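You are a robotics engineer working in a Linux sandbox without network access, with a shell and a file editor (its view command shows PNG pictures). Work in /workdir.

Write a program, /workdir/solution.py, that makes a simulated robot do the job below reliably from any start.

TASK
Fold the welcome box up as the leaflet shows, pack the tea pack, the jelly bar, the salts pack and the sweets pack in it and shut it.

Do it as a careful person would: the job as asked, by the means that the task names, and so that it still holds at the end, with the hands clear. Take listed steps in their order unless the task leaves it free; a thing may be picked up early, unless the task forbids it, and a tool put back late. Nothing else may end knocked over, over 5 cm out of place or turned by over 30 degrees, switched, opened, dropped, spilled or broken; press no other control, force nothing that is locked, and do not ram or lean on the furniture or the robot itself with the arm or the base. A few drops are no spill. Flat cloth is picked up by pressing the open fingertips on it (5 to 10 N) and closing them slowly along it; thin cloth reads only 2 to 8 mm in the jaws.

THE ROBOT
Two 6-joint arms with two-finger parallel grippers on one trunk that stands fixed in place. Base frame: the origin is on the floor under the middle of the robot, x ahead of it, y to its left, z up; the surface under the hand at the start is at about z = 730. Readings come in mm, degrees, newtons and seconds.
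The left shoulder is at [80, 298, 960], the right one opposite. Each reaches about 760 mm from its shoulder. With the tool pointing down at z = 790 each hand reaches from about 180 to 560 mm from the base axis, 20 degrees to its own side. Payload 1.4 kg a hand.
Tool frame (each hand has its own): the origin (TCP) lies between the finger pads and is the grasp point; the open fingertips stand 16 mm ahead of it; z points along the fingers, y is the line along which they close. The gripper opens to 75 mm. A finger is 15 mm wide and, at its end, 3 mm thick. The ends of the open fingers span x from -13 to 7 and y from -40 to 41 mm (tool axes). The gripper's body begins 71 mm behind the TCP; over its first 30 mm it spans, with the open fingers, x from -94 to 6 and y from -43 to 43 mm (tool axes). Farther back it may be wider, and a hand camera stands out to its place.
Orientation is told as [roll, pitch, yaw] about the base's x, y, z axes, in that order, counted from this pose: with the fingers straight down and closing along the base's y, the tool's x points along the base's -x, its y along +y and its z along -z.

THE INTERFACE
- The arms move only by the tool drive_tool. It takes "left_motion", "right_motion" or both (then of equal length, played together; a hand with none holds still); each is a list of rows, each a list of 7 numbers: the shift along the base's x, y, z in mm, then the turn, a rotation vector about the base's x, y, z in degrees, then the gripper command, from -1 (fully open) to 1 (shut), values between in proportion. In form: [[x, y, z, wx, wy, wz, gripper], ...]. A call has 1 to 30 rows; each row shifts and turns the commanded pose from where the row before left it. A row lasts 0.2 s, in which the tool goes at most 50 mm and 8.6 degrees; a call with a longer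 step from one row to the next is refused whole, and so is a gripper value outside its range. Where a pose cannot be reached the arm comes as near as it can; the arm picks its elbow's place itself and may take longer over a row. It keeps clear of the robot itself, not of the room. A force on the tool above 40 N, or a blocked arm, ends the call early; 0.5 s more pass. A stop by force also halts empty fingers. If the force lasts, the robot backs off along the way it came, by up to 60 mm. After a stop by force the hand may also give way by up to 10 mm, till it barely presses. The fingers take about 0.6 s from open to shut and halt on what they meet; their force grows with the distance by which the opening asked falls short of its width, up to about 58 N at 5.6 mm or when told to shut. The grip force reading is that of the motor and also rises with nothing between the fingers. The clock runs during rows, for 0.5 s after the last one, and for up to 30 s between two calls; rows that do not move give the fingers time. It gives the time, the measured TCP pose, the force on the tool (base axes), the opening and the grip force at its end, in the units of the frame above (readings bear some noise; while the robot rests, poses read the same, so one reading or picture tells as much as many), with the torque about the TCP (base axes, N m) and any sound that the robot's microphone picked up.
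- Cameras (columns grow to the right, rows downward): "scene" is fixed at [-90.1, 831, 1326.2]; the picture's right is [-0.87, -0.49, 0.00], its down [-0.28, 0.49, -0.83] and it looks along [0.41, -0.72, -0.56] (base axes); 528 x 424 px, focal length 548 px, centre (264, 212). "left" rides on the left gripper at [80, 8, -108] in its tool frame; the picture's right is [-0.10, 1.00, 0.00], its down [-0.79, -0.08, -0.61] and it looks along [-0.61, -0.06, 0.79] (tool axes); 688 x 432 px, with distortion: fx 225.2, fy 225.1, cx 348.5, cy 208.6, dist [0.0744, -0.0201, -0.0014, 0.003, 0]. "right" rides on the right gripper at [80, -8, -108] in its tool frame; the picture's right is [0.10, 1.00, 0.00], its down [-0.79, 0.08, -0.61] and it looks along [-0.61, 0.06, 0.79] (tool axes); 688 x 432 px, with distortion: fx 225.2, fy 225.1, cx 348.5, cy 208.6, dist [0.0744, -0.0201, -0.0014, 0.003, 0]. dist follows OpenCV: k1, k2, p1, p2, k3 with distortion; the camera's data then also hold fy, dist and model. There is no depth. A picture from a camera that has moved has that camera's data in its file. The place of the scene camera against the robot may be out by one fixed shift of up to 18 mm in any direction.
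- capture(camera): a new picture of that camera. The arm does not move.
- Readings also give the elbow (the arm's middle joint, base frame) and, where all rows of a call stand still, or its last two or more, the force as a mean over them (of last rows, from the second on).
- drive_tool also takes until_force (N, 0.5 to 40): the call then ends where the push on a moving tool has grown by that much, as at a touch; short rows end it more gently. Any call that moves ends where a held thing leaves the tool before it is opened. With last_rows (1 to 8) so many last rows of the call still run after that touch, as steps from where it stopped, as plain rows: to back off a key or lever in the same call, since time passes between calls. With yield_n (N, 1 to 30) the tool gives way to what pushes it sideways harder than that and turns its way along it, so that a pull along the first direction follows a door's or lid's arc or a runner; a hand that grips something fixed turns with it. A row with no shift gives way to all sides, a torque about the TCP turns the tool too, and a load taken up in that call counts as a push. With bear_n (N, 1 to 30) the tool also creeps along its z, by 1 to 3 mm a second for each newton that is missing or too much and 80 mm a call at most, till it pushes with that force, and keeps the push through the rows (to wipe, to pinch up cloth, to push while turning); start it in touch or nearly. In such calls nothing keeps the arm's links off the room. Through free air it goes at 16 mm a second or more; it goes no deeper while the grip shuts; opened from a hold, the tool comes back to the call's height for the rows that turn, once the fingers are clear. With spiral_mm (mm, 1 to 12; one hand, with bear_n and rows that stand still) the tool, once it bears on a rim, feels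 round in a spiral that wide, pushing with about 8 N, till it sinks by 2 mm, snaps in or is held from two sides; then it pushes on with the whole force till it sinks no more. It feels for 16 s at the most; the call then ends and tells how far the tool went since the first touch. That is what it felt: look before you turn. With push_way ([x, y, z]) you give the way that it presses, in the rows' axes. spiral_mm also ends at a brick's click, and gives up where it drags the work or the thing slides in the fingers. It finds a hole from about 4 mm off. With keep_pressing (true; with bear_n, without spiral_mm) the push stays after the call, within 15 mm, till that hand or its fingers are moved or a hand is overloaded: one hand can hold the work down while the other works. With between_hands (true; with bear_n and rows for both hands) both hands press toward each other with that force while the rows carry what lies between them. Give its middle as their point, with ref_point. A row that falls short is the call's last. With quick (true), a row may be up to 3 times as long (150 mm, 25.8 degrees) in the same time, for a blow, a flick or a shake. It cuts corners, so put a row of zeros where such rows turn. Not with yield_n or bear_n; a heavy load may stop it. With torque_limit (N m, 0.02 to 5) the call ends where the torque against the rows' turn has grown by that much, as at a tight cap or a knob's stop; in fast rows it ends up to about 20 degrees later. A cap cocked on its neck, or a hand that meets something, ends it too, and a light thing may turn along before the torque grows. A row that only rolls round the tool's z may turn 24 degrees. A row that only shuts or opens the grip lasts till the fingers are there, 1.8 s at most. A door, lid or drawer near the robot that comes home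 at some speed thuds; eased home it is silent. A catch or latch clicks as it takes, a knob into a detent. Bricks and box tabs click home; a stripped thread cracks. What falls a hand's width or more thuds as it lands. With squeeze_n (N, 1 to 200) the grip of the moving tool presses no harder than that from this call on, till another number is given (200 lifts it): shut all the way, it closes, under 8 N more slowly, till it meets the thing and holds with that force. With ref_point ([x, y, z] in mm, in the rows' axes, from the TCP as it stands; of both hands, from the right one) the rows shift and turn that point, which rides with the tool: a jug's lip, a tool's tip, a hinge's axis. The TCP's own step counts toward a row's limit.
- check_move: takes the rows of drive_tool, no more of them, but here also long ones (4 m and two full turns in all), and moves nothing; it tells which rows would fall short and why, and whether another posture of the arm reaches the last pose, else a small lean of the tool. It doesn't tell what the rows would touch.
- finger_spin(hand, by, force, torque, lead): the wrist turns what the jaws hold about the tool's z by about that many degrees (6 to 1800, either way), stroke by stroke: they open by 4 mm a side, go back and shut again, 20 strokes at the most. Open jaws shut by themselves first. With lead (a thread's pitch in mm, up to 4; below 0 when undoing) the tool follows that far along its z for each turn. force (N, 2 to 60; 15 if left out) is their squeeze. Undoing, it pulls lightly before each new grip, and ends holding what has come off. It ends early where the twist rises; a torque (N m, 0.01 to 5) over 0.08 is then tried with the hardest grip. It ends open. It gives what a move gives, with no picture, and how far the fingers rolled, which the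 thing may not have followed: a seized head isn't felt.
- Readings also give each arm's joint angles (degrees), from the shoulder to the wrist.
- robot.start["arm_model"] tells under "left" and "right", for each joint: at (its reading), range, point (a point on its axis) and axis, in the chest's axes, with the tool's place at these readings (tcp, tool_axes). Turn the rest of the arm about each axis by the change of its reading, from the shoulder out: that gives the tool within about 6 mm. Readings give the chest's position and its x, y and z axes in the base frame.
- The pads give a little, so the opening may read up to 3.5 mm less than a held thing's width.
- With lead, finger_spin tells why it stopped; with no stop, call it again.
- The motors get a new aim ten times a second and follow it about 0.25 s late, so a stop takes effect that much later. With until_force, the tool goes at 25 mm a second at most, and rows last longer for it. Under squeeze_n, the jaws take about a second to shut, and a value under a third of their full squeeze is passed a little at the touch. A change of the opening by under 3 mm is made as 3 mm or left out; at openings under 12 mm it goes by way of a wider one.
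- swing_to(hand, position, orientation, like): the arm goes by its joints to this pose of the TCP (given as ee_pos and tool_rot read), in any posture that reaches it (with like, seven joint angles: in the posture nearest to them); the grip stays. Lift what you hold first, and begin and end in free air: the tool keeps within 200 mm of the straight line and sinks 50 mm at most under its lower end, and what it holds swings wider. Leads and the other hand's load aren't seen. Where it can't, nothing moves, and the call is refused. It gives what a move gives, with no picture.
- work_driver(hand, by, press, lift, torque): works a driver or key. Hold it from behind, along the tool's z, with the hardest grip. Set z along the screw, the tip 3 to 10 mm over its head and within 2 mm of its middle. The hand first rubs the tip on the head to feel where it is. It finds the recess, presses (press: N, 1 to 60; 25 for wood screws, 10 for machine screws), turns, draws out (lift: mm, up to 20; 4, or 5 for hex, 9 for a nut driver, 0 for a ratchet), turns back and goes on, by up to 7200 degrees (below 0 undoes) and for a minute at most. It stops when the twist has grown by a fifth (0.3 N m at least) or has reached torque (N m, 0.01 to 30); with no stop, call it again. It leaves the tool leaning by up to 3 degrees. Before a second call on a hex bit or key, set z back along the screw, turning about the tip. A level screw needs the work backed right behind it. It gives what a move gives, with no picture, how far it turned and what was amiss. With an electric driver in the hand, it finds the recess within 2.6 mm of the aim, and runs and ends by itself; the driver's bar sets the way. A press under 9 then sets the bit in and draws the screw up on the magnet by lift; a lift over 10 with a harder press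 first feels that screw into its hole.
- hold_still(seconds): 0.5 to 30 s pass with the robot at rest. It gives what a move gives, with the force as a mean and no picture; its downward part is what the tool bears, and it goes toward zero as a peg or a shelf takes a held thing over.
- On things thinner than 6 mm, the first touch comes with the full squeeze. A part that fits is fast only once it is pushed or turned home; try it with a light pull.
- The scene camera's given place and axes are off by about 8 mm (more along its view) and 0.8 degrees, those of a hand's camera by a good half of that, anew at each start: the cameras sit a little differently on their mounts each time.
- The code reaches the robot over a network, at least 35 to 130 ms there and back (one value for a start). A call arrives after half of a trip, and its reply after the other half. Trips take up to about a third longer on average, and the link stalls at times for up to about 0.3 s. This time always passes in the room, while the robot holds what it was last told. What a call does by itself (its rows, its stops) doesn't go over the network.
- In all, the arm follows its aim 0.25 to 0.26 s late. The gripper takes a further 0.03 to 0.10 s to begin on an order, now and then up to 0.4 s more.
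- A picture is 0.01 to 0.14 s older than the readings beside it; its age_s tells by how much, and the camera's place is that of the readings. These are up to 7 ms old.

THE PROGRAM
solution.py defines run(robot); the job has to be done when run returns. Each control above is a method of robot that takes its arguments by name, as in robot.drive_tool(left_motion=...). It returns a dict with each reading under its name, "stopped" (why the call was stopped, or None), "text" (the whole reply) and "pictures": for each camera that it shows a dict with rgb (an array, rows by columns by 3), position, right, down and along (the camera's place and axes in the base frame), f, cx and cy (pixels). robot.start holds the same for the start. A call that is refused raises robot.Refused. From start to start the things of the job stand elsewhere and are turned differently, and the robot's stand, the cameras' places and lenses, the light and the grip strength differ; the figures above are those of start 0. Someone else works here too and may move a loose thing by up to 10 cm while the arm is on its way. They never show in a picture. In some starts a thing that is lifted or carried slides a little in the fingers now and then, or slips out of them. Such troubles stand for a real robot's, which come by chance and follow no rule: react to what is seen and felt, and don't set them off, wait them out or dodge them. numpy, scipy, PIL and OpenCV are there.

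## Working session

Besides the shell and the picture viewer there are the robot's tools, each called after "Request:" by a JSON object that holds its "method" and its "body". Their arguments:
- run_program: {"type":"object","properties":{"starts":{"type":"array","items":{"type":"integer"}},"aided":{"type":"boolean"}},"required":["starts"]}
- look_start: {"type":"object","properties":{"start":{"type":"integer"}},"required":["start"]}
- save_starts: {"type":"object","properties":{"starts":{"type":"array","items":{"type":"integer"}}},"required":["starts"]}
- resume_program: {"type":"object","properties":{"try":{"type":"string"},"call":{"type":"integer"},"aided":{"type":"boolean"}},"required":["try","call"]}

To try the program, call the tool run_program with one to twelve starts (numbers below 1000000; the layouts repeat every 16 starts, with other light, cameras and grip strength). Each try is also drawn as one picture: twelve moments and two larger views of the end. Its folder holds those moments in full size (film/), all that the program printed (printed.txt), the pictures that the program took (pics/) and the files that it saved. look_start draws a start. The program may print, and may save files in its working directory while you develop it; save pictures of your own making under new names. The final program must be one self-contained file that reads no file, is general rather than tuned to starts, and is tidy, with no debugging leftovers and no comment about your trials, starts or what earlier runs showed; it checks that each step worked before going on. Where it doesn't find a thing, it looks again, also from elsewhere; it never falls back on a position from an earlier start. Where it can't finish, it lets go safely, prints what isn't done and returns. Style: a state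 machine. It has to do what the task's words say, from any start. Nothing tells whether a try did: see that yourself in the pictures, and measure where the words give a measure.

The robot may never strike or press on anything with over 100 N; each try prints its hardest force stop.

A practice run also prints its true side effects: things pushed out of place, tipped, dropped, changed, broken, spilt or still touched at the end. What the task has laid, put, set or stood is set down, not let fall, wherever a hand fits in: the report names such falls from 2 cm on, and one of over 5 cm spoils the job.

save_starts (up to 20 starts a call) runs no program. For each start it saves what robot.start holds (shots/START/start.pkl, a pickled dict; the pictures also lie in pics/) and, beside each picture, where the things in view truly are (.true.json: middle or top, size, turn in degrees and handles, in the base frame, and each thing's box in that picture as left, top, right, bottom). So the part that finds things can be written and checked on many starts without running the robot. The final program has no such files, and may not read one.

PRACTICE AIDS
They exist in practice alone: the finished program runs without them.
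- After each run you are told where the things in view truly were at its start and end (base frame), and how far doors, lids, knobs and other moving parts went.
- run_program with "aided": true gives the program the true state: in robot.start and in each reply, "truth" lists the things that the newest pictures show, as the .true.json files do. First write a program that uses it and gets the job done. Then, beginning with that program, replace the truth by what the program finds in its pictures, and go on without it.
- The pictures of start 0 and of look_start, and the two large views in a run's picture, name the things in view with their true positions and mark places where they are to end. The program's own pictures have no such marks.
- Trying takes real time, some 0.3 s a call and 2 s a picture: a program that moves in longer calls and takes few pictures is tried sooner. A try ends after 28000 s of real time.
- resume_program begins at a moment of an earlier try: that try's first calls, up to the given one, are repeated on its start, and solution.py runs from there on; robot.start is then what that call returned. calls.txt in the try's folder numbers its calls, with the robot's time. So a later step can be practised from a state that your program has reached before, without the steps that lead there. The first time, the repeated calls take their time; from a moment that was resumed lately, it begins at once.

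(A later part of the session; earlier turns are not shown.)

```bash
cd /workdir; ls -la . src w runs; cat src/a_geometry.py src/b_carton.py
```

```text
.:
total 36
drwxr-xr-x  8 agent agent 4096 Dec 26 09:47 .
drwxr-xr-x 22 root  root  4096 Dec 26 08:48 ..
drwxr-xr-x  2 agent agent 4096 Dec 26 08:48 pics
drwxr-xr-x 22 agent agent 4096 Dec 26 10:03 runs
drwxr-xr-x 18 agent agent 4096 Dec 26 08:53 shots
-rw-r--r--  1 agent agent 2583 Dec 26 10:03 solution.py
drwxr-xr-x  2 agent agent 4096 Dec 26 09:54 src
drwxr-xr-x  3 agent agent 4096 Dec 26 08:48 start0
drwxr-xr-x  3 agent agent 4096 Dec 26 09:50 w

runs:
total 88
drwxr-xr-x 22 agent agent 4096 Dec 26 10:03 .
drwxr-xr-x  8 agent agent 4096 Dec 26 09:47 ..
drwxr-xr-x  4 agent agent 4096 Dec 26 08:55 002_start0
drwxr-xr-x  4 agent agent 4096 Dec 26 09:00 003_start13
drwxr-xr-x  4 agent agent 4096 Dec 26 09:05 004_start8
drwxr-xr-x  4 agent agent 4096 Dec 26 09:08 005_start0
drwxr-xr-x  4 agent agent 4096 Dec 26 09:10 006_start0
drwxr-xr-x  4 agent agent 4096 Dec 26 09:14 007_start13
drwxr-xr-x  4 agent agent 4096 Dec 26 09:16 008_start13
drwxr-xr-x  4 agent agent 4096 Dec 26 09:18 009_start13
drwxr-xr-x  4 agent agent 4096 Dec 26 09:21 010_start13
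drwxr-xr-x  4 agent agent 4096 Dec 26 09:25 011_start8
drwxr-xr-x  4 agent agent 4096 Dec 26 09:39 012_start13
drwxr-xr-x  4 agent agent 4096 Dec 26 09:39 012_start29
drwxr-xr-x  4 agent agent 4096 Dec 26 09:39 012_start45
drwxr-xr-x  4 agent agent 4096 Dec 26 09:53 013_start13
drwxr-xr-x  4 agent agent 4096 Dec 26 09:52 013_start29
drwxr-xr-x  4 agent agent 4096 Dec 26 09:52 013_start45
drwxr-xr-x  4 agent agent 4096 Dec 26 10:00 014_start13
drwxr-xr-x  4 agent agent 4096 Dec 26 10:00 014_start29
drwxr-xr-x  4 agent agent 4096 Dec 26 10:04 015_start13
drwxr-xr-x  4 agent agent 4096 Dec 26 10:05 015_start29

src:
total 44
drwxr-xr-x 2 agent agent  4096 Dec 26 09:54 .
drwxr-xr-x 8 agent agent  4096 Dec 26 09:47 ..
-rw-r--r-- 1 agent agent  4069 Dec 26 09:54 a_geometry.py
-rw-r--r-- 1 agent agent  4952 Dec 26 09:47 b_carton.py
-rw-r--r-- 1 agent agent 14564 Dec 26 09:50 c_vision.py
-rw-r--r-- 1 agent agent  6871 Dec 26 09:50 d_motion.py

w:
total 38672
drwxr-xr-x 3 agent agent     4096 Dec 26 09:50 .
drwxr-xr-x 8 agent agent     4096 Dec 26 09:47 ..
drwxr-xr-x 2 agent agent     4096 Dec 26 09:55 __pycache__
-rw-r--r-- 1 agent agent     4254 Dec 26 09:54 aid.py
-rw-r--r-- 1 agent agent   130444 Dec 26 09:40 cal.pkl
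-rw-r--r-- 1 agent agent     5747 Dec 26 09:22 dev.py
-rw-r--r-- 1 agent agent 28806100 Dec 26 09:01 fit3.pkl
-rw-r--r-- 1 agent agent      942 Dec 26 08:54 geo.py
-rw-r--r-- 1 agent agent  1827783 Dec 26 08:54 leaf.png
-rw-r--r-- 1 agent agent      979 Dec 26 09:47 lib.py
-rw-r--r-- 1 agent agent  3185682 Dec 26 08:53 scenes0.png
-rw-r--r-- 1 agent agent  2470053 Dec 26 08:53 scenes1.png
-rw-r--r-- 1 agent agent      668 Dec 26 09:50 sh.py
-rw-r--r-- 1 agent agent      916 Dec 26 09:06 sheet.py
-rwxr-xr-x 1 agent agent      251 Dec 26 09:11 show.sh
-rw-r--r-- 1 agent agent      614 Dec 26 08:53 summ.py
-rw-r--r-- 1 agent agent  1979981 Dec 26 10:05 t.png
-rw-r--r-- 1 agent agent      667 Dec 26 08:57 t1.py
-rw-r--r-- 1 agent agent      847 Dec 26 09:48 t10.py
-rw-r--r-- 1 agent agent  1081401 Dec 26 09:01 t2.png
-rw-r--r-- 1 agent agent      738 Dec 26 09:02 t2.py
-rw-r--r-- 1 agent agent     1037 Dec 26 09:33 t3.py
-rw-r--r-- 1 agent agent      962 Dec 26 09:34 t4.py
-rw-r--r-- 1 agent agent     1221 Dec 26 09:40 t5.py
-rw-r--r-- 1 agent agent     1556 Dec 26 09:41 t6.py
-rw-r--r-- 1 agent agent      912 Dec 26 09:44 t7.py
-rw-r--r-- 1 agent agent     1552 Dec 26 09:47 t8.py
-rw-r--r-- 1 agent agent     1058 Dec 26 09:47 t9.py
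-rw-r--r-- 1 agent agent     5197 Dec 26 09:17 vis0.py
import cv2
import numpy as np
from scipy import ndimage
from scipy.spatial.transform import Rotation

LEFT, RIGHT = 1, -1
SIDES = (LEFT, RIGHT)
NAME = {LEFT: "left", RIGHT: "right"}
X, Y, Z = np.eye(3)
TOOL_DOWN = np.diag([-1.0, 1.0, -1.0])


class Trouble(Exception):
    """A step can't be finished."""


# ----------------------------------------------------------------------------- geometry

def vec(*values):
    return np.array(values, float)


def sind(angle):
    return np.sin(np.radians(angle))


def cosd(angle):
    return np.cos(np.radians(angle))


def wrap(angle, period=360.0):
    return (angle + period / 2) % period - period / 2


def turn(vector):
    """Rotation matrix of a rotation vector in degrees."""
    return cv2.Rodrigues(np.radians(np.asarray(vector, float)))[0]


def turn_vector(matrix):
    return Rotation.from_matrix(matrix).as_rotvec(degrees=True)


def attitude(yaw=0.0, pitch=0.0, ahead=0.0, out=0.0):
    """Axes of the left tool: pitched toward its camera, turned by yaw, then leaning to +x and +y."""
    return turn((-out, ahead, 0)) @ turn(yaw * Z) @ turn(-pitch * Y) @ TOOL_DOWN


# ----------------------------------------------------------------------------- arm

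JOINTS = [0, 1, 3, 4, 5, 6]
OPEN = 75.0
TIP, SEEN_TIP = vec(6.5, 0, 14.5), vec(7, 0, 12.5)
STIFFNESS = np.radians(vec(80, 80, 80, 10, 10, 10)) * 1000


class Arm:
    """Kinematics of one arm, its latest readings and what it was last told."""

    def __init__(self, side, start):
        self.side, self.name = side, NAME[side]
        model, chest = start["arm_model"][self.name], np.array(start["chest position"])
        self.zero = np.array(model["at"])[JOINTS]
        self.limits = np.array(model["range"])[JOINTS]
        self.points = np.array(model["point"])[JOINTS] + chest
        axes = np.array(model["axis"])[JOINTS]
        self.axes = axes / np.linalg.norm(axes, axis=1)[:, None]
        self.home = np.array(model["tcp"]) + chest
        self.home_axes = Rotation.from_matrix(np.array(model["tool_axes"]).T).as_matrix()
        self.read(start)
        self.told, self.told_width = self.pose, self.width

    def read(self, reply):
        self.joints = np.array(reply[self.name + "_joint angles"])[JOINTS]
        angles = Rotation.from_euler("xyz", reply[self.name + "_tool_rot"], degrees=True)
        self.pose = np.array(reply[self.name + "_ee_pos"]), angles.as_matrix() @ TOOL_DOWN
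        self.force = np.array(reply[self.name + "_contact_force"])
        self.width = reply[self.name + "_gripper_width"]

    def chain(self, joints):
        """TCP, tool axes, and the axis and a point of each joint."""
        frame, shift, axes, points = np.eye(3), np.zeros(3), [], []
        for axis, point, angle in zip(self.axes, self.points, joints - self.zero):
            axes.append(frame @ axis)
            points.append(frame @ point + shift)
            frame = frame @ turn(axis * angle)
            shift = points[-1] - frame @ point
        return frame @ self.home + shift, frame @ self.home_axes, np.array(axes), np.array(points)

    def solve(self, tcp, frame, joints):
        """Joint angles for a pose, from a nearby guess, and how far they miss it."""
        weight = vec(1, 1, 1, 3, 3, 3)
        for _ in range(40):
            at, at_frame, axes, points = self.chain(joints)
            miss = np.r_[tcp - at, turn_vector(frame @ at_frame.T)] * weight
            if np.abs(miss).max() < 0.1:
                break
            jac = np.vstack([np.radians(np.cross(axes, at - points)).T, axes.T]) * weight[:, None]
            step = np.linalg.solve(jac.T @ jac + 0.05 * np.eye(6), jac.T @ miss)
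            joints = np.clip(joints + step * min(1, 20 / np.abs(step).max()), *self.limits.T)
        return joints, np.linalg.norm(miss)

    def sag_levers(self, joints):
        """Level distance (in units of 100 mm) of the hand's weight from each joint's axis."""
        tcp, frame, axes, points = self.chain(joints)
        return np.sum(np.cross(tcp + frame @ vec(-35, 0, -110) - points, -Z) * axes, axis=1) / 100


# ----------------------------------------------------------------------------- the carton

CARD = 1.6
BASE_X, BASE_Y, WALL = 56.0, 93.0, 57.0


def both_halves(half):
    return half + [(x, -y) for x, y in reversed(half)]


def die_line():
    """name: (parent, point on its crease, direction away from the crease, outline), all as lying flat.

    The carton's frame lies in the middle of its base, x toward the lid and y to the left.
    """
    panels = {
        "base": (None, None, None, both_halves([(-56, 93), (56, 93)])),
        "front": ("base", (-56, 0), -X, both_halves([(-112.7, 11), (-112.7, 90.5), (-56, 90.5)])),
        "back": ("base", (56, 0), X, both_halves([(56, 90.5), (113, 90.5)])),
        "lid": ("back", (113, 0), X, both_halves([(113, 85), (222.6, 85)])),
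        "tuck": ("lid", (222.6, 0), X, both_halves([(222.6, 80.3), (255, 80.3), (265, 77.6), (272.6, 70), (275.3, 60)])),
    }
    ear = [(58, 90.5), (61, 140.5), (95.7, 140.5), (109.7, 116), (111.7, 90.5)]
    for side in SIDES:
        for name, parent, crease, outline in (
            ("front ear", "front", 90.5, [(-x, y) for x, y in ear]),
            ("back ear", "back", 90.5, ear),
            ("wing", "lid", 85, [(116, 85), (117, 92), (121, 100), (128, 109), (140, 119.5), (161, 132.8),
                                 (202.3, 132.8), (219, 85)]),
            ("outer", "base", 93, [(-56, 93), (-56, 150), (56, 150), (56, 93)]),
            ("top", ("outer", side), 150, [(-53, 150), (-53, 155), (53, 155), (53, 150)]),
            ("inner", ("top", side), 155, [(-53, 155), (-50, 209), (-18, 209), (18, 209), (50, 209), (53, 155)]),
        ):
            panels[name, side] = (parent, (0, side * crease), side * Y, [(x, side * y) for x, y in outline])
    return panels


PANELS = die_line()
CREASES = [name for name in PANELS if name != "base"]


def lineage(name):
    return [] if name == "base" else lineage(PANELS[name][0]) + [name]


def fold(place, angles):
    """Frame (axes, origin) of each panel, for a carton at place = (x, y, z, yaw)."""
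    frames = {"base": (turn(place[3] * Z), place[:3])}
    for name, angle in zip(CREASES, angles):
        parent, point, away, _ = PANELS[name]
        axes, origin = frames[parent]
        point, bend = vec(*point, 0), turn(np.cross(away, Z) * angle)
        frames[name] = axes @ bend, origin + axes @ (point - bend @ point)
    return frames


def crease_line(frames, name):
    _, point, away, _ = PANELS[name]
    axes, origin = frames[name]
    return axes @ np.cross(away, Z), origin + axes @ vec(*point, 0)


def edge_samples(step=4.0):
    """Points along all edges: their panel, place, outward direction, and whether the edge is a cut one."""
    rows = []
    for index, (name, (_, _, _, outline)) in enumerate(PANELS.items()):
        corners = np.array(outline, float)
        for a, b in zip(corners, np.roll(corners, -1, axis=0)):
            length = np.linalg.norm(b - a)
            along = (b - a) / length
            normal = vec(along[1], -along[0])
            normal *= np.sign(normal @ (a - corners.mean(axis=0)))
            for distance in np.arange(2.5, length - 2.4, step):
                point = a + along * distance
                if name == "front" and point[0] < -100 and abs(point[1]) < 13:
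                    continue
                if name[0] == "inner" and abs(point[1]) > 208 and 16 < abs(point[0]) < 41:
                    continue
                rows.append((index, *point, *normal, 0))
    for x in (-37, -33, -29, -25, -21, 21, 25, 29, 33, 37):
        for side in SIDES:
            rows += [(0, x, side * 85, 0, side, 1), (0, x, side * 89.5, 0, -side, 1)]
    rows = np.array(rows)
    flat = np.zeros(len(rows))
    return rows[:, 0].astype(int), np.c_[rows[:, 1:3], flat], np.c_[rows[:, 3:5], flat], rows[:, 5] > 0


EDGE_PANEL, EDGE_POINT, EDGE_NORMAL, EDGE_SLOT = edge_samples()
MOVED_BY = np.array([[crease in lineage(name) for crease in CREASES] for name in PANELS])


def first_hit(frames, eye, points, skip=None):
    """How far along the rays from eye to points the nearest panel lies (1 = at the point, inf = none)."""
    nearest = np.full(len(points), np.inf)
    for index, (name, (_, _, _, outline)) in enumerate(PANELS.items()):
        axes, origin = frames[name]
        start, rays = (eye - origin) @ axes, (points - eye) @ axes
        share = -start[2] / np.where(np.abs(rays[:, 2]) < 1e-9, 1e-9, rays[:, 2])
        spots = start[:2] + rays[:, :2] * share[:, None]
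        corners = np.array(outline, float)
        sides = np.roll(corners, -1, axis=0) - corners
        offsets = spots[:, None] - corners
        sense = sides[:, 0] * offsets[..., 1] - sides[:, 1] * offsets[..., 0]
        inside = ((sense >= 0).all(axis=1) | (sense <= 0).all(axis=1)) & (share > 0)
        if skip is not None:
            inside &= skip != index
        nearest = np.where(inside, np.minimum(nearest, share), nearest)
    return nearest
```

```bash
cd /workdir; cat src/c_vision.py
```

```text
# ----------------------------------------------------------------------------- pictures

GREY, BROWN = vec(1.04, 1, 0.915), vec(1.13, 1, 0.75)


class Picture:
    """A picture with its lens and the place where its camera is believed to be."""

    def __init__(self, data, balance=None):
        self.raw = data["rgb"].astype(np.float32)
        self.rgb = self.raw * (first_balance(self.raw) if balance is None else balance).astype(np.float32)
        self.height, self.breadth = self.rgb.shape[:2]
        self.focus = vec(data["f"], data.get("fy", data["f"]))
        self.centre = vec(data["cx"], data["cy"])
        self.lens = np.array(data.get("dist", [0.0] * 5), float)
        axes = Rotation.from_matrix(np.array([data["right"], data["down"], data["along"]]).T).as_matrix()
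        self.given = np.array(data["position"], float), axes
        self.eye, self.axes = self.given
        self.card = cardness(self.rgb)

    def project(self, points):
        local = (points - self.eye) @ self.axes
        depth = np.maximum(local[..., 2], 1e-3)
        x, y = local[..., 0] / depth, local[..., 1] / depth
        k1, k2, p1, p2, k3 = self.lens
        r2 = np.minimum(x * x + y * y, 4.0)
        gain = 1 + r2 * (k1 + r2 * (k2 + r2 * k3))
        bent = x * gain + 2 * p1 * x * y + p2 * (r2 + 2 * x * x), y * gain + p1 * (r2 + 2 * y * y) + 2 * p2 * x * y
        return np.stack(bent, axis=-1) * self.focus + self.centre

    def rays(self, pixels):
        matrix = np.array([[self.focus[0], 0, self.centre[0]], [0, self.focus[1], self.centre[1]], [0, 0, 1]])
        flat = cv2.undistortPoints(np.asarray(pixels, np.float64).reshape(-1, 1, 2), matrix, self.lens)[:, 0]
        return np.c_[flat, np.ones(len(flat))] @ self.axes.T

    def shows(self, points, margin=4):
        pixels = self.project(points)
        inside = (pixels > margin) & (pixels < vec(self.breadth, self.height) - margin)
        return inside.all(axis=-1) & (((points - self.eye) @ self.axes)[..., 2] > 20)

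    def slopes(self, points):
        """Pixels per mm of a shift of each point along x, y and z."""
        return np.stack([self.project(points + 0.5 * d) - self.project(points - 0.5 * d) for d in (X, Y, Z)], axis=-1)


def sample(image, pixels):
    return ndimage.map_coordinates(image, [pixels[..., 1], pixels[..., 0]], order=1, mode="nearest")


def ramp(value, low, high):
    return np.clip((value - low) / (high - low), 0, 1)


def first_balance(rgb):
    """Channel gains that take out the colour cast, judged by the dim, nearly grey pixels."""
    top, bottom = rgb.max(axis=-1), rgb.min(axis=-1)
    grey = rgb[(top > 40) & (top < 110) & (bottom > 0.68 * top)]
    gains = GREY / grey.mean(axis=0) if len(grey) > 500 else np.ones(3)
    return gains / gains[1]


def cardness(rgb):
    """From 0 to 1: how much each pixel looks like brown card, in light or shade."""
    red, green, blue = np.moveaxis(cv2.GaussianBlur(rgb, (0, 0), 0.8), -1, 0)
    warm = (red - blue) / (red + 25)
    hue = (green - blue) / np.maximum(red - blue, 1)
    return ramp(warm, 0.14, 0.22) * ramp(warm, 0.66, 0.56) * ramp(hue, 0.3, 0.42) * ramp(hue, 1.0, 0.88)


# ----------------------------------------------------------------------------- what is believed

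OFFSET, SAG, PLAY, MOUNT = slice(0, 6), slice(6, 12), slice(12, 18), slice(18, 24)
ARM_PART = {LEFT: slice(0, 24), RIGHT: slice(24, 48)}
PLACE, ANGLES = slice(48, 52), slice(52, 52 + len(CREASES))
PLAY_SPREAD = 0.4


class Belief:
    """Kalman filter over the errors of both arms and their cameras, the carton's place and its folds."""

    def __init__(self, arms, table):
        self.arms = arms
        arm = [2.5] * 5 + [4.0] + [0.01, 0.2, 0.3, 0.6, 0.6, 0.3] + [PLAY_SPREAD] * 6 + [4.0] * 3 + [0.5] * 3
        self.cov = np.diag(np.r_[arm, arm, 30, 30, 2, 10, [0.1] * len(CREASES)] ** 2)
        self.state = np.zeros(len(self.cov))
        self.state[PLACE][2] = table + CARD / 2
        self.seen_at = {side: arms[side].joints for side in SIDES}

    # -- the carton

    @property
    def place(self):
        return self.state[PLACE]

    @property
    def frames(self):
        return fold(self.place, self.state[ANGLES])

    def angle(self, name):
        return self.state[ANGLES][CREASES.index(name)]

    def spread(self, name):
        index = ANGLES.start + CREASES.index(name)
        return np.sqrt(self.cov[index, index])

    def reset(self, index, value, spread):
        self.state[index] = value
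        self.cov[index, :] = self.cov[:, index] = 0
        self.cov[index, index] = spread ** 2

    def expect(self, name, angle, spread):
        self.reset(ANGLES.start + CREASES.index(name), angle, spread)

    def expect_place(self, x, y, yaw, shift, twist):
        for index, value, spread in ((0, x, shift), (1, y, shift), (3, yaw, twist)):
            self.reset(PLACE.start + index, value, spread)

    def loosen(self, shift, twist):
        for index, spread in ((0, shift), (1, shift), (3, twist)):
            self.cov[PLACE.start + index, PLACE.start + index] += spread ** 2

    # -- the arms

    def joint_error(self, side, joints):
        part = self.state[ARM_PART[side]]
        kept = np.exp(-np.abs(joints - self.seen_at[side]) / 8)
        return part[OFFSET] + part[SAG] * self.arms[side].sag_levers(joints) + part[PLAY] * kept

    def true_pose(self, side):
        arm = self.arms[side]
        return arm.chain(arm.joints + self.joint_error(side, arm.joints))[:2]

    def forget_play(self, side):
        """The play of a joint is a new one after it has moved."""
        joints = self.arms[side].joints
        kept = np.ones(len(self.state))
        kept[ARM_PART[side]][PLAY] = np.exp(-np.abs(joints - self.seen_at[side]) / 8) * 0.9
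        self.state *= kept
        self.cov = self.cov * np.outer(kept, kept) + np.diag((1 - kept ** 2) * PLAY_SPREAD ** 2)
        self.seen_at[side] = joints

    def aim(self, side, picture):
        """Put the picture's camera where it truly is."""
        arm, mount = self.arms[side], self.state[ARM_PART[side]][MOUNT]
        (tcp, frame), (true_tcp, true_frame) = arm.chain(arm.joints)[:2], self.true_pose(side)
        picture.eye = true_tcp + true_frame @ (frame.T @ (picture.given[0] - tcp) + mount[:3])
        picture.axes = true_frame @ turn(mount[3:]) @ frame.T @ picture.given[1]

    def camera_jacobian(self, side, picture, points, pulls, riding=False):
        """Change of pulls . point with the state, as the camera sees it; riding points move with the tool."""
        arm, jac = self.arms[side], np.zeros((len(points), len(self.state)))
        _, frame, axes, pivots = arm.chain(arm.joints + self.joint_error(side, arm.joints))
        part = jac[:, ARM_PART[side]]
        if not riding:
            swing = -np.radians(np.einsum("nji,ni->nj", np.cross(axes, points[:, None] - pivots), pulls))
            part[:, OFFSET] = part[:, PLAY] = swing
            part[:, SAG] = swing * arm.sag_levers(arm.joints)
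        part[:, MOUNT] = -np.c_[pulls @ frame, np.radians(np.cross(points - picture.eye, pulls) @ frame)]
        return jac

    def carton_jacobian(self, frames, panels, points, pulls):
        jac = np.zeros((len(points), len(self.state)))
        jac[:, PLACE] = np.c_[pulls, np.radians(np.cross(points - self.place[:3], pulls)[:, 2])]
        for index, name in enumerate(CREASES):
            axis, pivot = crease_line(frames, name)
            jac[:, ANGLES.start + index] = np.radians(np.cross(points - pivot, pulls) @ axis) * MOVED_BY[panels, index]
        return jac

    def correct(self, prior, jac, misses, weights):
        """One Gauss-Newton step; returns the covariance that goes with it."""
        cov = np.linalg.inv(np.linalg.inv(self.cov) + (jac.T * weights) @ jac)
        self.state = prior + cov @ (jac.T * weights) @ (misses + jac @ (self.state - prior))
        return (cov + cov.T) / 2

    # -- measuring

    def visible_edges(self, picture, frames):
        """The edge samples that show against something other than card."""
        axes = np.array([frame[0] for frame in frames.values()])[EDGE_PANEL]
        origins = np.array([frame[1] for frame in frames.values()])[EDGE_PANEL]
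        points = np.einsum("nij,nj->ni", axes, EDGE_POINT) + origins
        normals = np.einsum("nij,nj->ni", axes, EDGE_NORMAL)
        along = np.cross(axes[:, :, 2], normals)
        outward = np.cross(along, points - picture.eye)
        outward *= (np.sign(np.sum(outward * normals, axis=1)) / np.linalg.norm(outward, axis=1))[:, None]
        points = points + axes[:, :, 2] * (np.sign(np.sum(outward * axes[:, :, 2], axis=1)) * CARD / 2)[:, None]
        beside = np.minimum(*(first_hit(frames, picture.eye, points + d * outward, EDGE_PANEL) for d in (0.3, 2.5)))
        free = np.where(EDGE_SLOT, beside > 0.98, np.isinf(beside)) & picture.shows(points)
        return EDGE_PANEL[free], points[free], along[free], outward[free]

    def find_edges(self, picture, points, along, outward, reach):
        """Search across each edge for where the card ends."""
        pixels, slopes = picture.project(points), picture.slopes(points)
        tangent = np.einsum("nij,nj->ni", slopes, along)
        across = np.c_[-tangent[:, 1], tangent[:, 0]] / np.linalg.norm(tangent, axis=1)[:, None]
        pulls = np.einsum("ni,nij->nj", across, slopes)
        sense = np.sign(np.sum(pulls * outward, axis=1))[:, None]
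        across, pulls = across * sense, pulls * sense
        reach = reach(pulls)[:, None]
        steps = np.arange(-np.ceil(reach.max()) - 3, np.ceil(reach.max()) + 3.01, 0.5)
        spots = pixels[:, None] + across[:, None] * steps[:, None]
        red, card, steps = sample(picture.rgb[..., 0], spots), sample(picture.card, spots), steps[6:-6]
        drop = np.abs(red[:, 4:-8] - red[:, 8:-4]) * (card[:, :-12] > 0.5) * (card[:, 12:] < 0.5)
        drop *= np.abs(steps) <= reach
        best = np.argmax(drop * np.exp(-(steps / reach) ** 2), axis=1)
        peak = drop[np.arange(len(best)), best]
        near = np.maximum(drop - 0.6 * peak[:, None], 0) * (np.abs(steps - steps[best][:, None]) < 2.1)
        return (near @ steps) / (near.sum(axis=1) + 1e-9), peak > 10, pulls, reach[:, 0]

    def fit(self, side, picture):
        """Fit the carton's outline to the picture; returns how many edge points agree, and of how many."""
        self.forget_play(side)
        prior, cov, agree = self.state.copy(), self.cov, np.zeros(0, bool)
        for share in (2.5, 1.6, 0.9, 0.5, 0.25, 0.1, 0.0):
            self.aim(side, picture)
            frames = self.frames
            panels, points, along, outward = self.visible_edges(picture, frames)
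            clear = ~self.behind_hands(picture, points)
            panels, points, along, outward = panels[clear], points[clear], along[clear], outward[clear]
            if len(points) < 10:
                break

            def jacobian(pulls):
                return (self.camera_jacobian(side, picture, points, pulls)
                        + self.carton_jacobian(frames, panels, points, pulls))

            def reach(pulls):
                jac = jacobian(pulls)
                return np.clip(share * np.sqrt(np.sum(jac @ self.cov * jac, axis=1)), 2.5, 40)

            misses, found, pulls, reaches = self.find_edges(picture, points, along, outward, reach)
            jac, start = jacobian(pulls), self.state.copy()
            for _ in range(4):
                left = misses - jac @ (self.state - start)
                weights = found / (1 + (left / (reaches / 4)) ** 2) / 1.5 ** 2
                cov = self.correct(prior, jac, left, weights)
            agree = found & (np.abs(left) < 1.5)
        self.cov = cov
        self.aim(side, picture)
        return int(agree.sum()), len(agree)

    def behind_hands(self, picture, points):
        """Which points the fingers or the hands' bodies may hide."""
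        hidden = np.zeros(len(points), bool)
        rays = points - picture.eye
        lengths = np.linalg.norm(rays, axis=1)
        for side in SIDES:
            tcp, frame = self.true_pose(side)
            half = self.arms[side].width / 2
            balls = [(-3 - 0.45 * d, s * (half + 2 + 0.16 * d), 15 - d, 5 + 0.33 * d)
                     for s in SIDES for d in (0, 5, 11, 18, 27, 38, 52, 68)]
            balls += [(-35, y, -85, 48) for y in (-25, 25)] + [(-44, 0, z, 45) for z in (-130, -170, -210)]
            balls = np.array(balls + [(80, 0, -108, 35)] * int(np.linalg.norm(tcp - picture.eye) > 170))
            centres = tcp + balls[:, :3] @ frame.T - picture.eye
            depth = np.clip(rays @ centres.T / lengths[:, None], 0, lengths[:, None])
            gap = np.sum(centres ** 2, axis=1) - 2 * depth * (rays @ centres.T) / lengths[:, None] + depth ** 2
            hidden |= (gap < balls[:, 3] ** 2).any(axis=1)
        return hidden

    def fit_fingertips(self, side, picture):
        """Where the fingertips show against card, they tell how the camera sits on the hand."""
        tcp, frame = self.true_pose(side)
        for finger in SIDES:
            point = tcp + frame @ (SEEN_TIP + finger * (self.arms[side].width / 2 + 1.0) * Y)
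            self.aim(side, picture)
            pixel, found = picture.project(point), find_fingertip(picture, picture.project(point))
            if found is not None:
                jac = self.camera_jacobian(side, picture, np.array([point] * 2), picture.slopes(point), riding=True)
                if (found - pixel) @ np.linalg.solve(jac @ self.cov @ jac.T + np.eye(2), found - pixel) < 12:
                    self.cov = self.correct(self.state.copy(), jac, found - pixel, np.ones(2))


def find_fingertip(picture, pixel, size=24, zoom=4):
    """The top of the dark point that reaches into a window of card from below."""
    left, top = np.round(pixel).astype(int) - size
    window = np.s_[top:top + 2 * size, left:left + 2 * size]
    red = cv2.resize(picture.rgb[window][..., 0], None, fx=zoom, fy=zoom, interpolation=cv2.INTER_CUBIC)
    labels, _ = ndimage.label(red < (np.percentile(red, 3) + np.median(red)) / 2)
    bottom = labels[-1][labels[-1] > 0]
    if not len(bottom):
        return None
    rows, columns = np.nonzero(labels == np.bincount(bottom).argmax())
    found = (vec(columns[rows < rows.min() + 1.5 * zoom].mean(), rows.min()) + 0.5) / zoom - 0.5 + (left, top)
    around = found + 6 * np.array([(-1.2, 0.6), (-1, 0), (-0.7, -0.7), (0, -1), (0.7, -0.7), (1, 0), (1.2, 0.6)])
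    return found if rows.min() > 2 * zoom and sample(picture.card, around).min() > 0.5 else None
```

```bash
cd /workdir; cat src/d_motion.py; cat w/aid.py; cat w/lib.py; cat w/sh.py; cat solution.py
```

```text
# ----------------------------------------------------------------------------- moving

MIRROR = np.diag([1.0, -1.0, 1.0])
ROW_TIME, CALL_ROWS = 0.2, 30


class Goal:
    """Where a point of the tool (its anchor) truly is to be, and the force that it is to press with there."""

    def __init__(self, point, frame, width, anchor=TIP, push=(0, 0, 0)):
        self.point, self.frame, self.width = np.array(point, float), frame, width
        self.anchor, self.push = np.array(anchor, float), np.array(push, float)

    @property
    def tcp(self):
        return self.point - self.frame @ self.anchor

    def shifted(self, by=(0, 0, 0), width=None, push=(0, 0, 0)):
        return Goal(self.point + by, self.frame, self.width if width is None else width, self.anchor, push)


class Hands:
    """Moves the arms to goals and keeps the belief up to date."""

    def __init__(self, robot):
        self.robot = robot
        self.arms = {side: Arm(side, robot.start) for side in SIDES}
        self.belief = Belief(self.arms, table=730.0)
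        self.balance = {}
        self.goal = {side: self.here(side) for side in SIDES}

    def here(self, side, anchor=TIP):
        tcp, frame = self.belief.true_pose(side)
        return Goal(tcp + frame @ anchor, frame, self.arms[side].told_width, anchor)

    def at(self, side, point, frame, width, finger=0, push=(0, 0, 0), anchor=TIP):
        """A goal in the carton's frame (z from the table), given for the left hand and mirrored for the right."""
        place, flip = self.belief.place, np.eye(3) if side == LEFT else MIRROR
        axes = turn(place[3] * Z) @ flip
        return Goal(place[:3] + axes @ point - CARD / 2 * Z, axes @ frame @ flip, width,
                    flip @ (anchor + finger * width / 2 * Y), axes @ push)

    def local(self, side, point):
        """The inverse of at, for a point."""
        place = self.belief.place
        return (point - place[:3] + CARD / 2 * Z) @ turn(place[3] * Z) * vec(1, side, 1)

    def plan(self, side, goals):
        """The poses that the arm has to be told for these goals, and the worst miss among them."""
        arm, poses, worst = self.arms[side], [], 0.0
        joints = arm.joints
        for goal in goals:
            true, miss = arm.solve(goal.tcp, goal.frame, joints)
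            joints = true - self.belief.joint_error(side, true - self.belief.joint_error(side, true))
            _, _, axes, pivots = arm.chain(true)
            told = joints + np.cross(axes, goal.point - pivots) @ goal.push / STIFFNESS
            worst = max(worst, miss + 3 * np.abs(told - np.clip(told, *arm.limits.T)).max())
            poses.append((*arm.chain(told)[:2], goal.width))
        return poses, worst

    def reaches(self, side, *goals):
        return self.plan(side, goals)[1] < 1

    def move(self, paths, speed=180.0, spin=42.0, rest=0, **options):
        """Play paths = {side: goal or goals}; paths of equal length keep in step."""
        paths = {side: path if isinstance(path, list) else [path] for side, path in paths.items()}
        legs = {}
        for side, path in paths.items():
            poses, arm = self.plan(side, path)[0], self.arms[side]
            legs[side] = [(b[0] - a[0], turn_vector(b[1] @ a[1].T), a[2], b[2])
                          for a, b in zip([(*arm.told, arm.told_width)] + poses, poses)]
        counts = {side: [int(np.ceil(max(np.linalg.norm(leg[0]) / speed, np.linalg.norm(leg[1]) / spin,
                                         abs(leg[3] - leg[2]) / 125, 0.01) / ROW_TIME)) for leg in legs[side]]
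                  for side in paths}
        if len({len(path) for path in paths.values()}) == 1:
            counts = dict.fromkeys(paths, np.max(list(counts.values()), axis=0))
        rows = {side: [[*(shift / count), *(rotation / count), 1 - 2 * np.clip(width / OPEN, 0, 1)]
                       for (shift, rotation, _, width), count in zip(legs[side], counts[side]) for _ in range(count)]
                for side in paths}
        length = max(map(len, rows.values())) + rest
        for side in paths:
            rows[side] += [[0.0] * 6 + rows[side][-1][6:]] * (length - len(rows[side]))
            self.goal[side] = paths[side][-1]
        for first in range(0, length, CALL_ROWS):
            if not self.drive({side: rows[side][first:first + CALL_ROWS] for side in paths}, options):
                return False
        return True

    def drive(self, rows, options):
        """One call of drive_tool; False if it was stopped or fell short."""
        motions = {NAME[side] + "_motion": np.array(rows[side], float).tolist() for side in rows}
        reply = self.robot.drive_tool(**motions, **options)
        whole = True
        for side, arm in self.arms.items():
            arm.read(reply)
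            for row in rows.get(side, []):
                arm.told = arm.told[0] + row[:3], turn(row[3:6]) @ arm.told[1]
                arm.told_width = (1 - row[6]) * OPEN / 2
            if reply["stopped"] or arm.name + " hand out of reach" in reply["text"]:
                arm.told, whole = arm.pose, False
        self.reply = reply
        return whole

    def miss(self, side):
        """Where the anchor of the latest goal truly is, from that goal."""
        return self.here(side, self.goal[side].anchor).point - self.goal[side].point

    def settle(self, side, tolerance=1.5):
        """Make up for what friction in the joints has left of the way."""
        goal, extra = self.goal[side], np.zeros(3)
        for _ in range(2):
            miss = self.miss(side)
            if np.linalg.norm(miss) < tolerance:
                break
            extra -= miss
            self.move({side: goal.shifted(extra)})
            self.goal[side] = goal

    def picture(self, side):
        data = self.robot.capture(camera=NAME[side])["pictures"][NAME[side]]
        picture = Picture(data, self.balance.get(side))
        self.belief.aim(side, picture)
        return picture

    def look(self, side):
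        """Take a picture and learn from it where the hand and the carton are."""
        picture = self.picture(side)
        picture.agree, picture.total = self.belief.fit(side, picture)
        if self.arms[side].width > 40 and picture.agree > 40:
            self.belief.fit_fingertips(side, picture)
        if side not in self.balance and picture.agree > 100:
            floor = np.array([(x, y, 0) for x in range(-45, 46, 10) for y in range(-75, 76, 10)])
            floor = floor @ turn(self.belief.place[3] * Z).T + self.belief.place[:3]
            pixels = picture.project(floor[picture.shows(floor) & ~self.belief.behind_hands(picture, floor)])
            if len(pixels) > 30:
                gains = BROWN / np.median([sample(picture.raw[..., k], pixels) for k in range(3)], axis=1)
                self.balance[side] = gains / gains[1]
        return picture
"""dev wrapper: logging, truth, checkpoints"""
import sys; sys.path.insert(0,'/workdir/w')
from lib import *
import builtins,re,traceback
def short(n):
    w=n.replace('welcome box ','').split(); return ''.join(x[0] for x in w).upper() if len(w)>1 or w[0]!='lid' else 'LID'
class Spy:
    def __init__(s,robot):
        s.r=robot; s.start=robot.start; s.Refused=robot.Refused; s.n=0; s.T={}; s.now=[]; s.t=0; s.note(robot.start)
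    def note(s,r):
        s.t=r.get('time_s',s.t)
        if r.get('truth'):
            s.now=r['truth']
            for t in r['truth']: s.T[t['name']]=t
    def __getattr__(s,k):
        f=getattr(s.r,k)
        def g(**kw):
            r=f(**kw); s.n+=1; s.note(r); s.last=r; return r
        return g
    def ang(s):
        b=s.T.get('welcome box')
        if not b: return ''
        return f"B{[round(x) for x in b['centre']]}{b['yaw']+90:.0f}"+(f"/{b['tilt']}" if b['tilt'] else '')+' '+' '.join(f"{short(t['name'])}={t['now']:.0f}" for t in s.now if 'now' in t and abs(t['now'])>0.5)
def cname(n):
    return {'front':'FW','back':'BW','lid':'LID','tuck':'TF'}[n] if isinstance(n,str) else 'LR'[n[1]<0]+{'front ear':'FE','back ear':'BE','wing':'LW','outer':'OW','top':'WT','inner':'IW'}[n[0]]
_drive,_look,_picture=Hands.drive,Hands.look,Hands.picture
VERB=[1]
def fm(v): return '('+' '.join(f'{x:.0f}' if abs(x)>=20 else f'{x:.1f}' for x in v)+')'
def drive(s,rows,opt):
    ok=_drive(s,rows,opt); r=s.reply
    ex='' if ok else ' !! '+(r['stopped'] or '')[:70]+' '.join(l[l.find('row'):][:110] for l in r['text'].split('\n') if 'out of reach' in l)
    snd=[l for l in r['text'].split('\n') if 'sound' in l or 'heard' in l]
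    if VERB[0] or not ok or snd:
        print(s.robot.n,f"t{r['time_s']:.0f}",' | '.join(f"{NAME[h][0]} {fm(s.local(h,s.here(h,s.goal[h].anchor).point))} e{fm(s.miss(h))} F{fm(s.arms[h].force)} w{s.arms[h].width:.0f}" for h in rows),s.robot.ang(),ex,*snd)
    return ok
def picture(s,side):
    p=_picture(s,side); n=s.robot.n
    pickle.dump(dict(side=side,state=dump(s),truth=s.robot.now,data={k:v for k,v in s.robot.last['pictures'][NAME[side]].items()}),open(f'p{n:03d}.pkl','wb'))
    return p
def look(s,side):
    p0=s.here(side).point; p=_look(s,side); b=s.belief
    cv2.imwrite(f'o{s.robot.n:03d}.jpg',overlay(b,p,f'{s.robot.n} {NAME[side]}')[...,::-1])
    if VERB[0]: print(s.robot.n,' look',NAME[side][0],f'{p.agree}/{p.total}','d',fm(s.here(side).point-p0),'P',fm(b.place),' '.join(f'{cname(n)}~{b.angle(n):.0f}' for n in CREASES if abs(b.angle(n))>1.5),'|',s.robot.ang())
    return p
Hands.drive,Hands.look,Hands.picture=drive,look,picture
def dump(s):
    return pickle.dumps({k:v for k,v in s.__dict__.items() if k!='robot'})
def undump(cls,robot,blob):
    s=cls.__new__(cls); s.__dict__.update(pickle.loads(blob)); s.robot=robot; return s
def mark(s,name):
    pickle.dump(dict(state=dump(s),n=s.robot.n,t=s.robot.t,T=s.robot.T),open(f'mark_{name}.pkl','wb')); print('MARK',name,'call',s.robot.n,'t',s.robot.t)
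def resume(cls,robot,run,name):
    m=pickle.load(open(glob.glob(f'/workdir/runs/{run}*/mark_{name}.pkl')[0],'rb')); robot.n=m['n']; robot.T={**m['T'],**robot.T}
    print('resumed',run,name,m['t'],robot.t); return undump(cls,robot,m['state'])
def truth_angles(s,spread=1):
    k={cname(n):n for n in CREASES}
    for t in s.robot.now:
        if 'now' in t: s.belief.expect(k[short(t['name'])],t['now'],spread)
def truth_place(s,shift=6,twist=2):
    b=s.robot.T['welcome box']; s.belief.expect_place(*b['centre'][:2],b['yaw']+90,shift,twist)
def main(f):
    def run(robot):
        o=open('out.txt','w',buffering=1); p=builtins.print
        builtins.print=lambda *a,**k: p(*a,**{**k,'file':o})
        try: f(Spy(robot),int(re.findall(r'start(\d+)',os.getcwd())[-1]))
        except Exception: print(traceback.format_exc())
        builtins.print=p
    return run
def calib(H):
    v=VERB[0]; VERB[0]=0; truth_place(H,10,3)
    for P,R in(((0,130,150),attitude(0,0)),((0,100,70),attitude(-90,0,0,15)),((0,95,50),attitude(0,25,0,20))):
        H.move({s:H.at(s,P,R,75) for s in SIDES})
        for s in SIDES: H.look(s)
    VERB[0]=v
def T(H,*names):
    d={short(t['name']):t['now'] for t in H.robot.now if 'now' in t}; return [d.get(n) for n in names]
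import glob,os,sys,pickle,time
import numpy as np
np.set_printoptions(precision=1,suppress=True,linewidth=170)
def load(g,d='/workdir/src'):
    for f in sorted(glob.glob(d+'/[a-z]_*.py')): exec(compile(open(f).read(),f,'exec'),g)
load(globals())
def overlay(b,pic,name=None,zoom=1,allp=False):
    im=cv2.resize(np.clip(pic.rgb,0,255).astype(np.uint8),None,fx=zoom,fy=zoom,interpolation=cv2.INTER_CUBIC)
    pa,pts,al,ou=b.visible_edges(pic,b.frames); hid=b.behind_hands(pic,pts)
    for p,h in zip(pic.project(pts),hid): cv2.circle(im,tuple(np.round((p+.5)*zoom-.5).astype(int)),0 if zoom==1 else 1,(255,0,0) if h else (0,255,255),-1)
    if name: cv2.putText(im,name,(4,14),0,0.5,(255,255,0))
    return im
def sheet(ims,cols,f='/workdir/w/t.png',sc=1):
    ims=[cv2.resize(i,None,fx=sc,fy=sc,interpolation=cv2.INTER_AREA) for i in ims]
    ims=ims+[0*ims[0]]*(-len(ims)%cols)
    cv2.imwrite(f,np.vstack([np.hstack(ims[i:i+cols]) for i in range(0,len(ims),cols)])[...,::-1])
#!/usr/bin/env python3
# sh.py run-glob cols scale n1 n2 ... : sheet of overlays (o###.jpg) 
import sys,glob,cv2,numpy as np
fs=[]
for run in sorted(glob.glob('/workdir/runs/'+sys.argv[1]+'*')):
    al=sorted(glob.glob(run+'/o*.jpg'))
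    for a in sys.argv[4:]:
        if ':' in a: i,j=a.split(':'); fs+=al[int(i) if i else None:int(j) if j else None]
        else: fs+=glob.glob(run+f'/o{int(a):03d}.jpg')
c=int(sys.argv[2]); sc=float(sys.argv[3]); ims=[cv2.resize(cv2.imread(f),None,fx=sc,fy=sc,interpolation=cv2.INTER_AREA) for f in fs]
ims+=[0*ims[0]]*(-len(ims)%c); cv2.imwrite('/workdir/w/t.png',np.vstack([np.hstack(ims[i:i+c]) for i in range(0,len(ims),c)]))
import sys; sys.path.insert(0,'/workdir/w')
from aid import *
def scan(H,robot):
    s=LEFT; a=H.arms[s]; H.move({LEFT:Goal((420,150,830),attitude(-45,10),75),RIGHT:Goal((350,-400,900),attitude(0,10),75)})
    def ok(p,R,f):
        g=Goal(p,R,75,TIP+f*37.5*Y); mid=Goal((420,p[1],p[2]),R,75,TIP+f*37.5*Y)
        rows=[[*map(float,np.r_[mid.tcp-a.told[0],turn_vector(R@a.told[1].T)]),-1],[*map(float,g.tcp-mid.tcp),0,0,0,-1]]
        t=robot.check_move(left_motion=rows)['text']; return t
    print(ok((150,50,760),attitude(-90,25,-30),-1)); print(ok((350,50,760),attitude(-90,25,-30),-1))
    import re
    for name,R,f,y,z in [(f'N{l}',attitude(-90,25,-l),-1,50,z) for l in(6,15,25,35) for z in(0,25)]+[('N20out',attitude(-90,25,-20,20),-1,50,10),('F',attitude(0,25),0,0,0),('F',attitude(0,25),0,90,30),('F',attitude(0,25),0,90,80),('F35',attitude(0,35),0,0,0),('Fo45',attitude(0,25,0,45),1,200,0),('T60',attitude(-90,25,-60),0,0,180),('T90',attitude(-90,25,-85),0,0,170),('T0',attitude(0,0),0,300,10),('T90',attitude(-90,0),0,300,10),('Thigh',attitude(0,0),0,100,170)]:
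        lo,hi=150,420; why=''
        for i in range(5):
            m=(lo+hi)/2; t=ok((m,y,730+z),R,f)
            if 'short by' in t: lo=m; why=t[t.find('row'):][:60]
            else: hi=m
        print(name,y,z,'min x',hi,why.replace('\n',' '))
@main
def run(robot,st):
    H=Hands(robot); k=(st-13)//16
    if k==0: return scan(H,robot)
    calib(H); s=RIGHT; o=-s
    RH=attitude(0,30,0,15)
    def hold(p,F=22):
        H.move({o:[H.at(o,(*p,15),RH,0),H.at(o,(*p,0),RH,0)]}); H.move({o:H.at(o,(*p,1.6),RH,0,push=(0,0,-F))},speed=100)
    R=attitude(0,20,0,6); A=lambda p,f=(0,0,0): H.at(s,p,R,75,1,push=f)
    H.move({s:A((182,143,25))}); hold((20,10),25); H.look(s)
    H.move({s:[A((182,143,0)),A((182,143,0),(0,0,-2))]},speed=50)
    H.move({s:[A((182,131,0),(0,0,-2)),A((182,131,0),(0,-4,-2))]},speed=60)
    for z in(8,16,22,28): H.move({s:A((182,131-z*z/90,z),(0,-4+z/20,0))},speed=60)
    truth_angles(H); H.look(s)
    H.move({s:A((182,150,30))}); truth_angles(H); H.look(s)
    mark(H,'wing')
    R=attitude(0,20,0,55); A=lambda p,f=(0,0,0): H.at(s,p,R,0,push=f)
    H.move({s:[A((175,150,30)),A((175,145,2))]}); H.look(s)
    H.move({s:[A((175,145,0),(0,0,-.5)),A((175,100,1))]},speed=60)
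    for a in(10,20,35,50,65,80,95,105):
        H.move({s:A((56+119*cosd(a),85 if a>15 else 95,119*sind(a)),(-sind(a),0,cosd(a)))},speed=80)
        if a in(20,50,105): truth_angles(H); H.look(s)
    H.move({s:[A((75,90,115)),A((75,170,130))]}); truth_angles(H); H.look(s); H.look(o)
    mark(H,'back')
```

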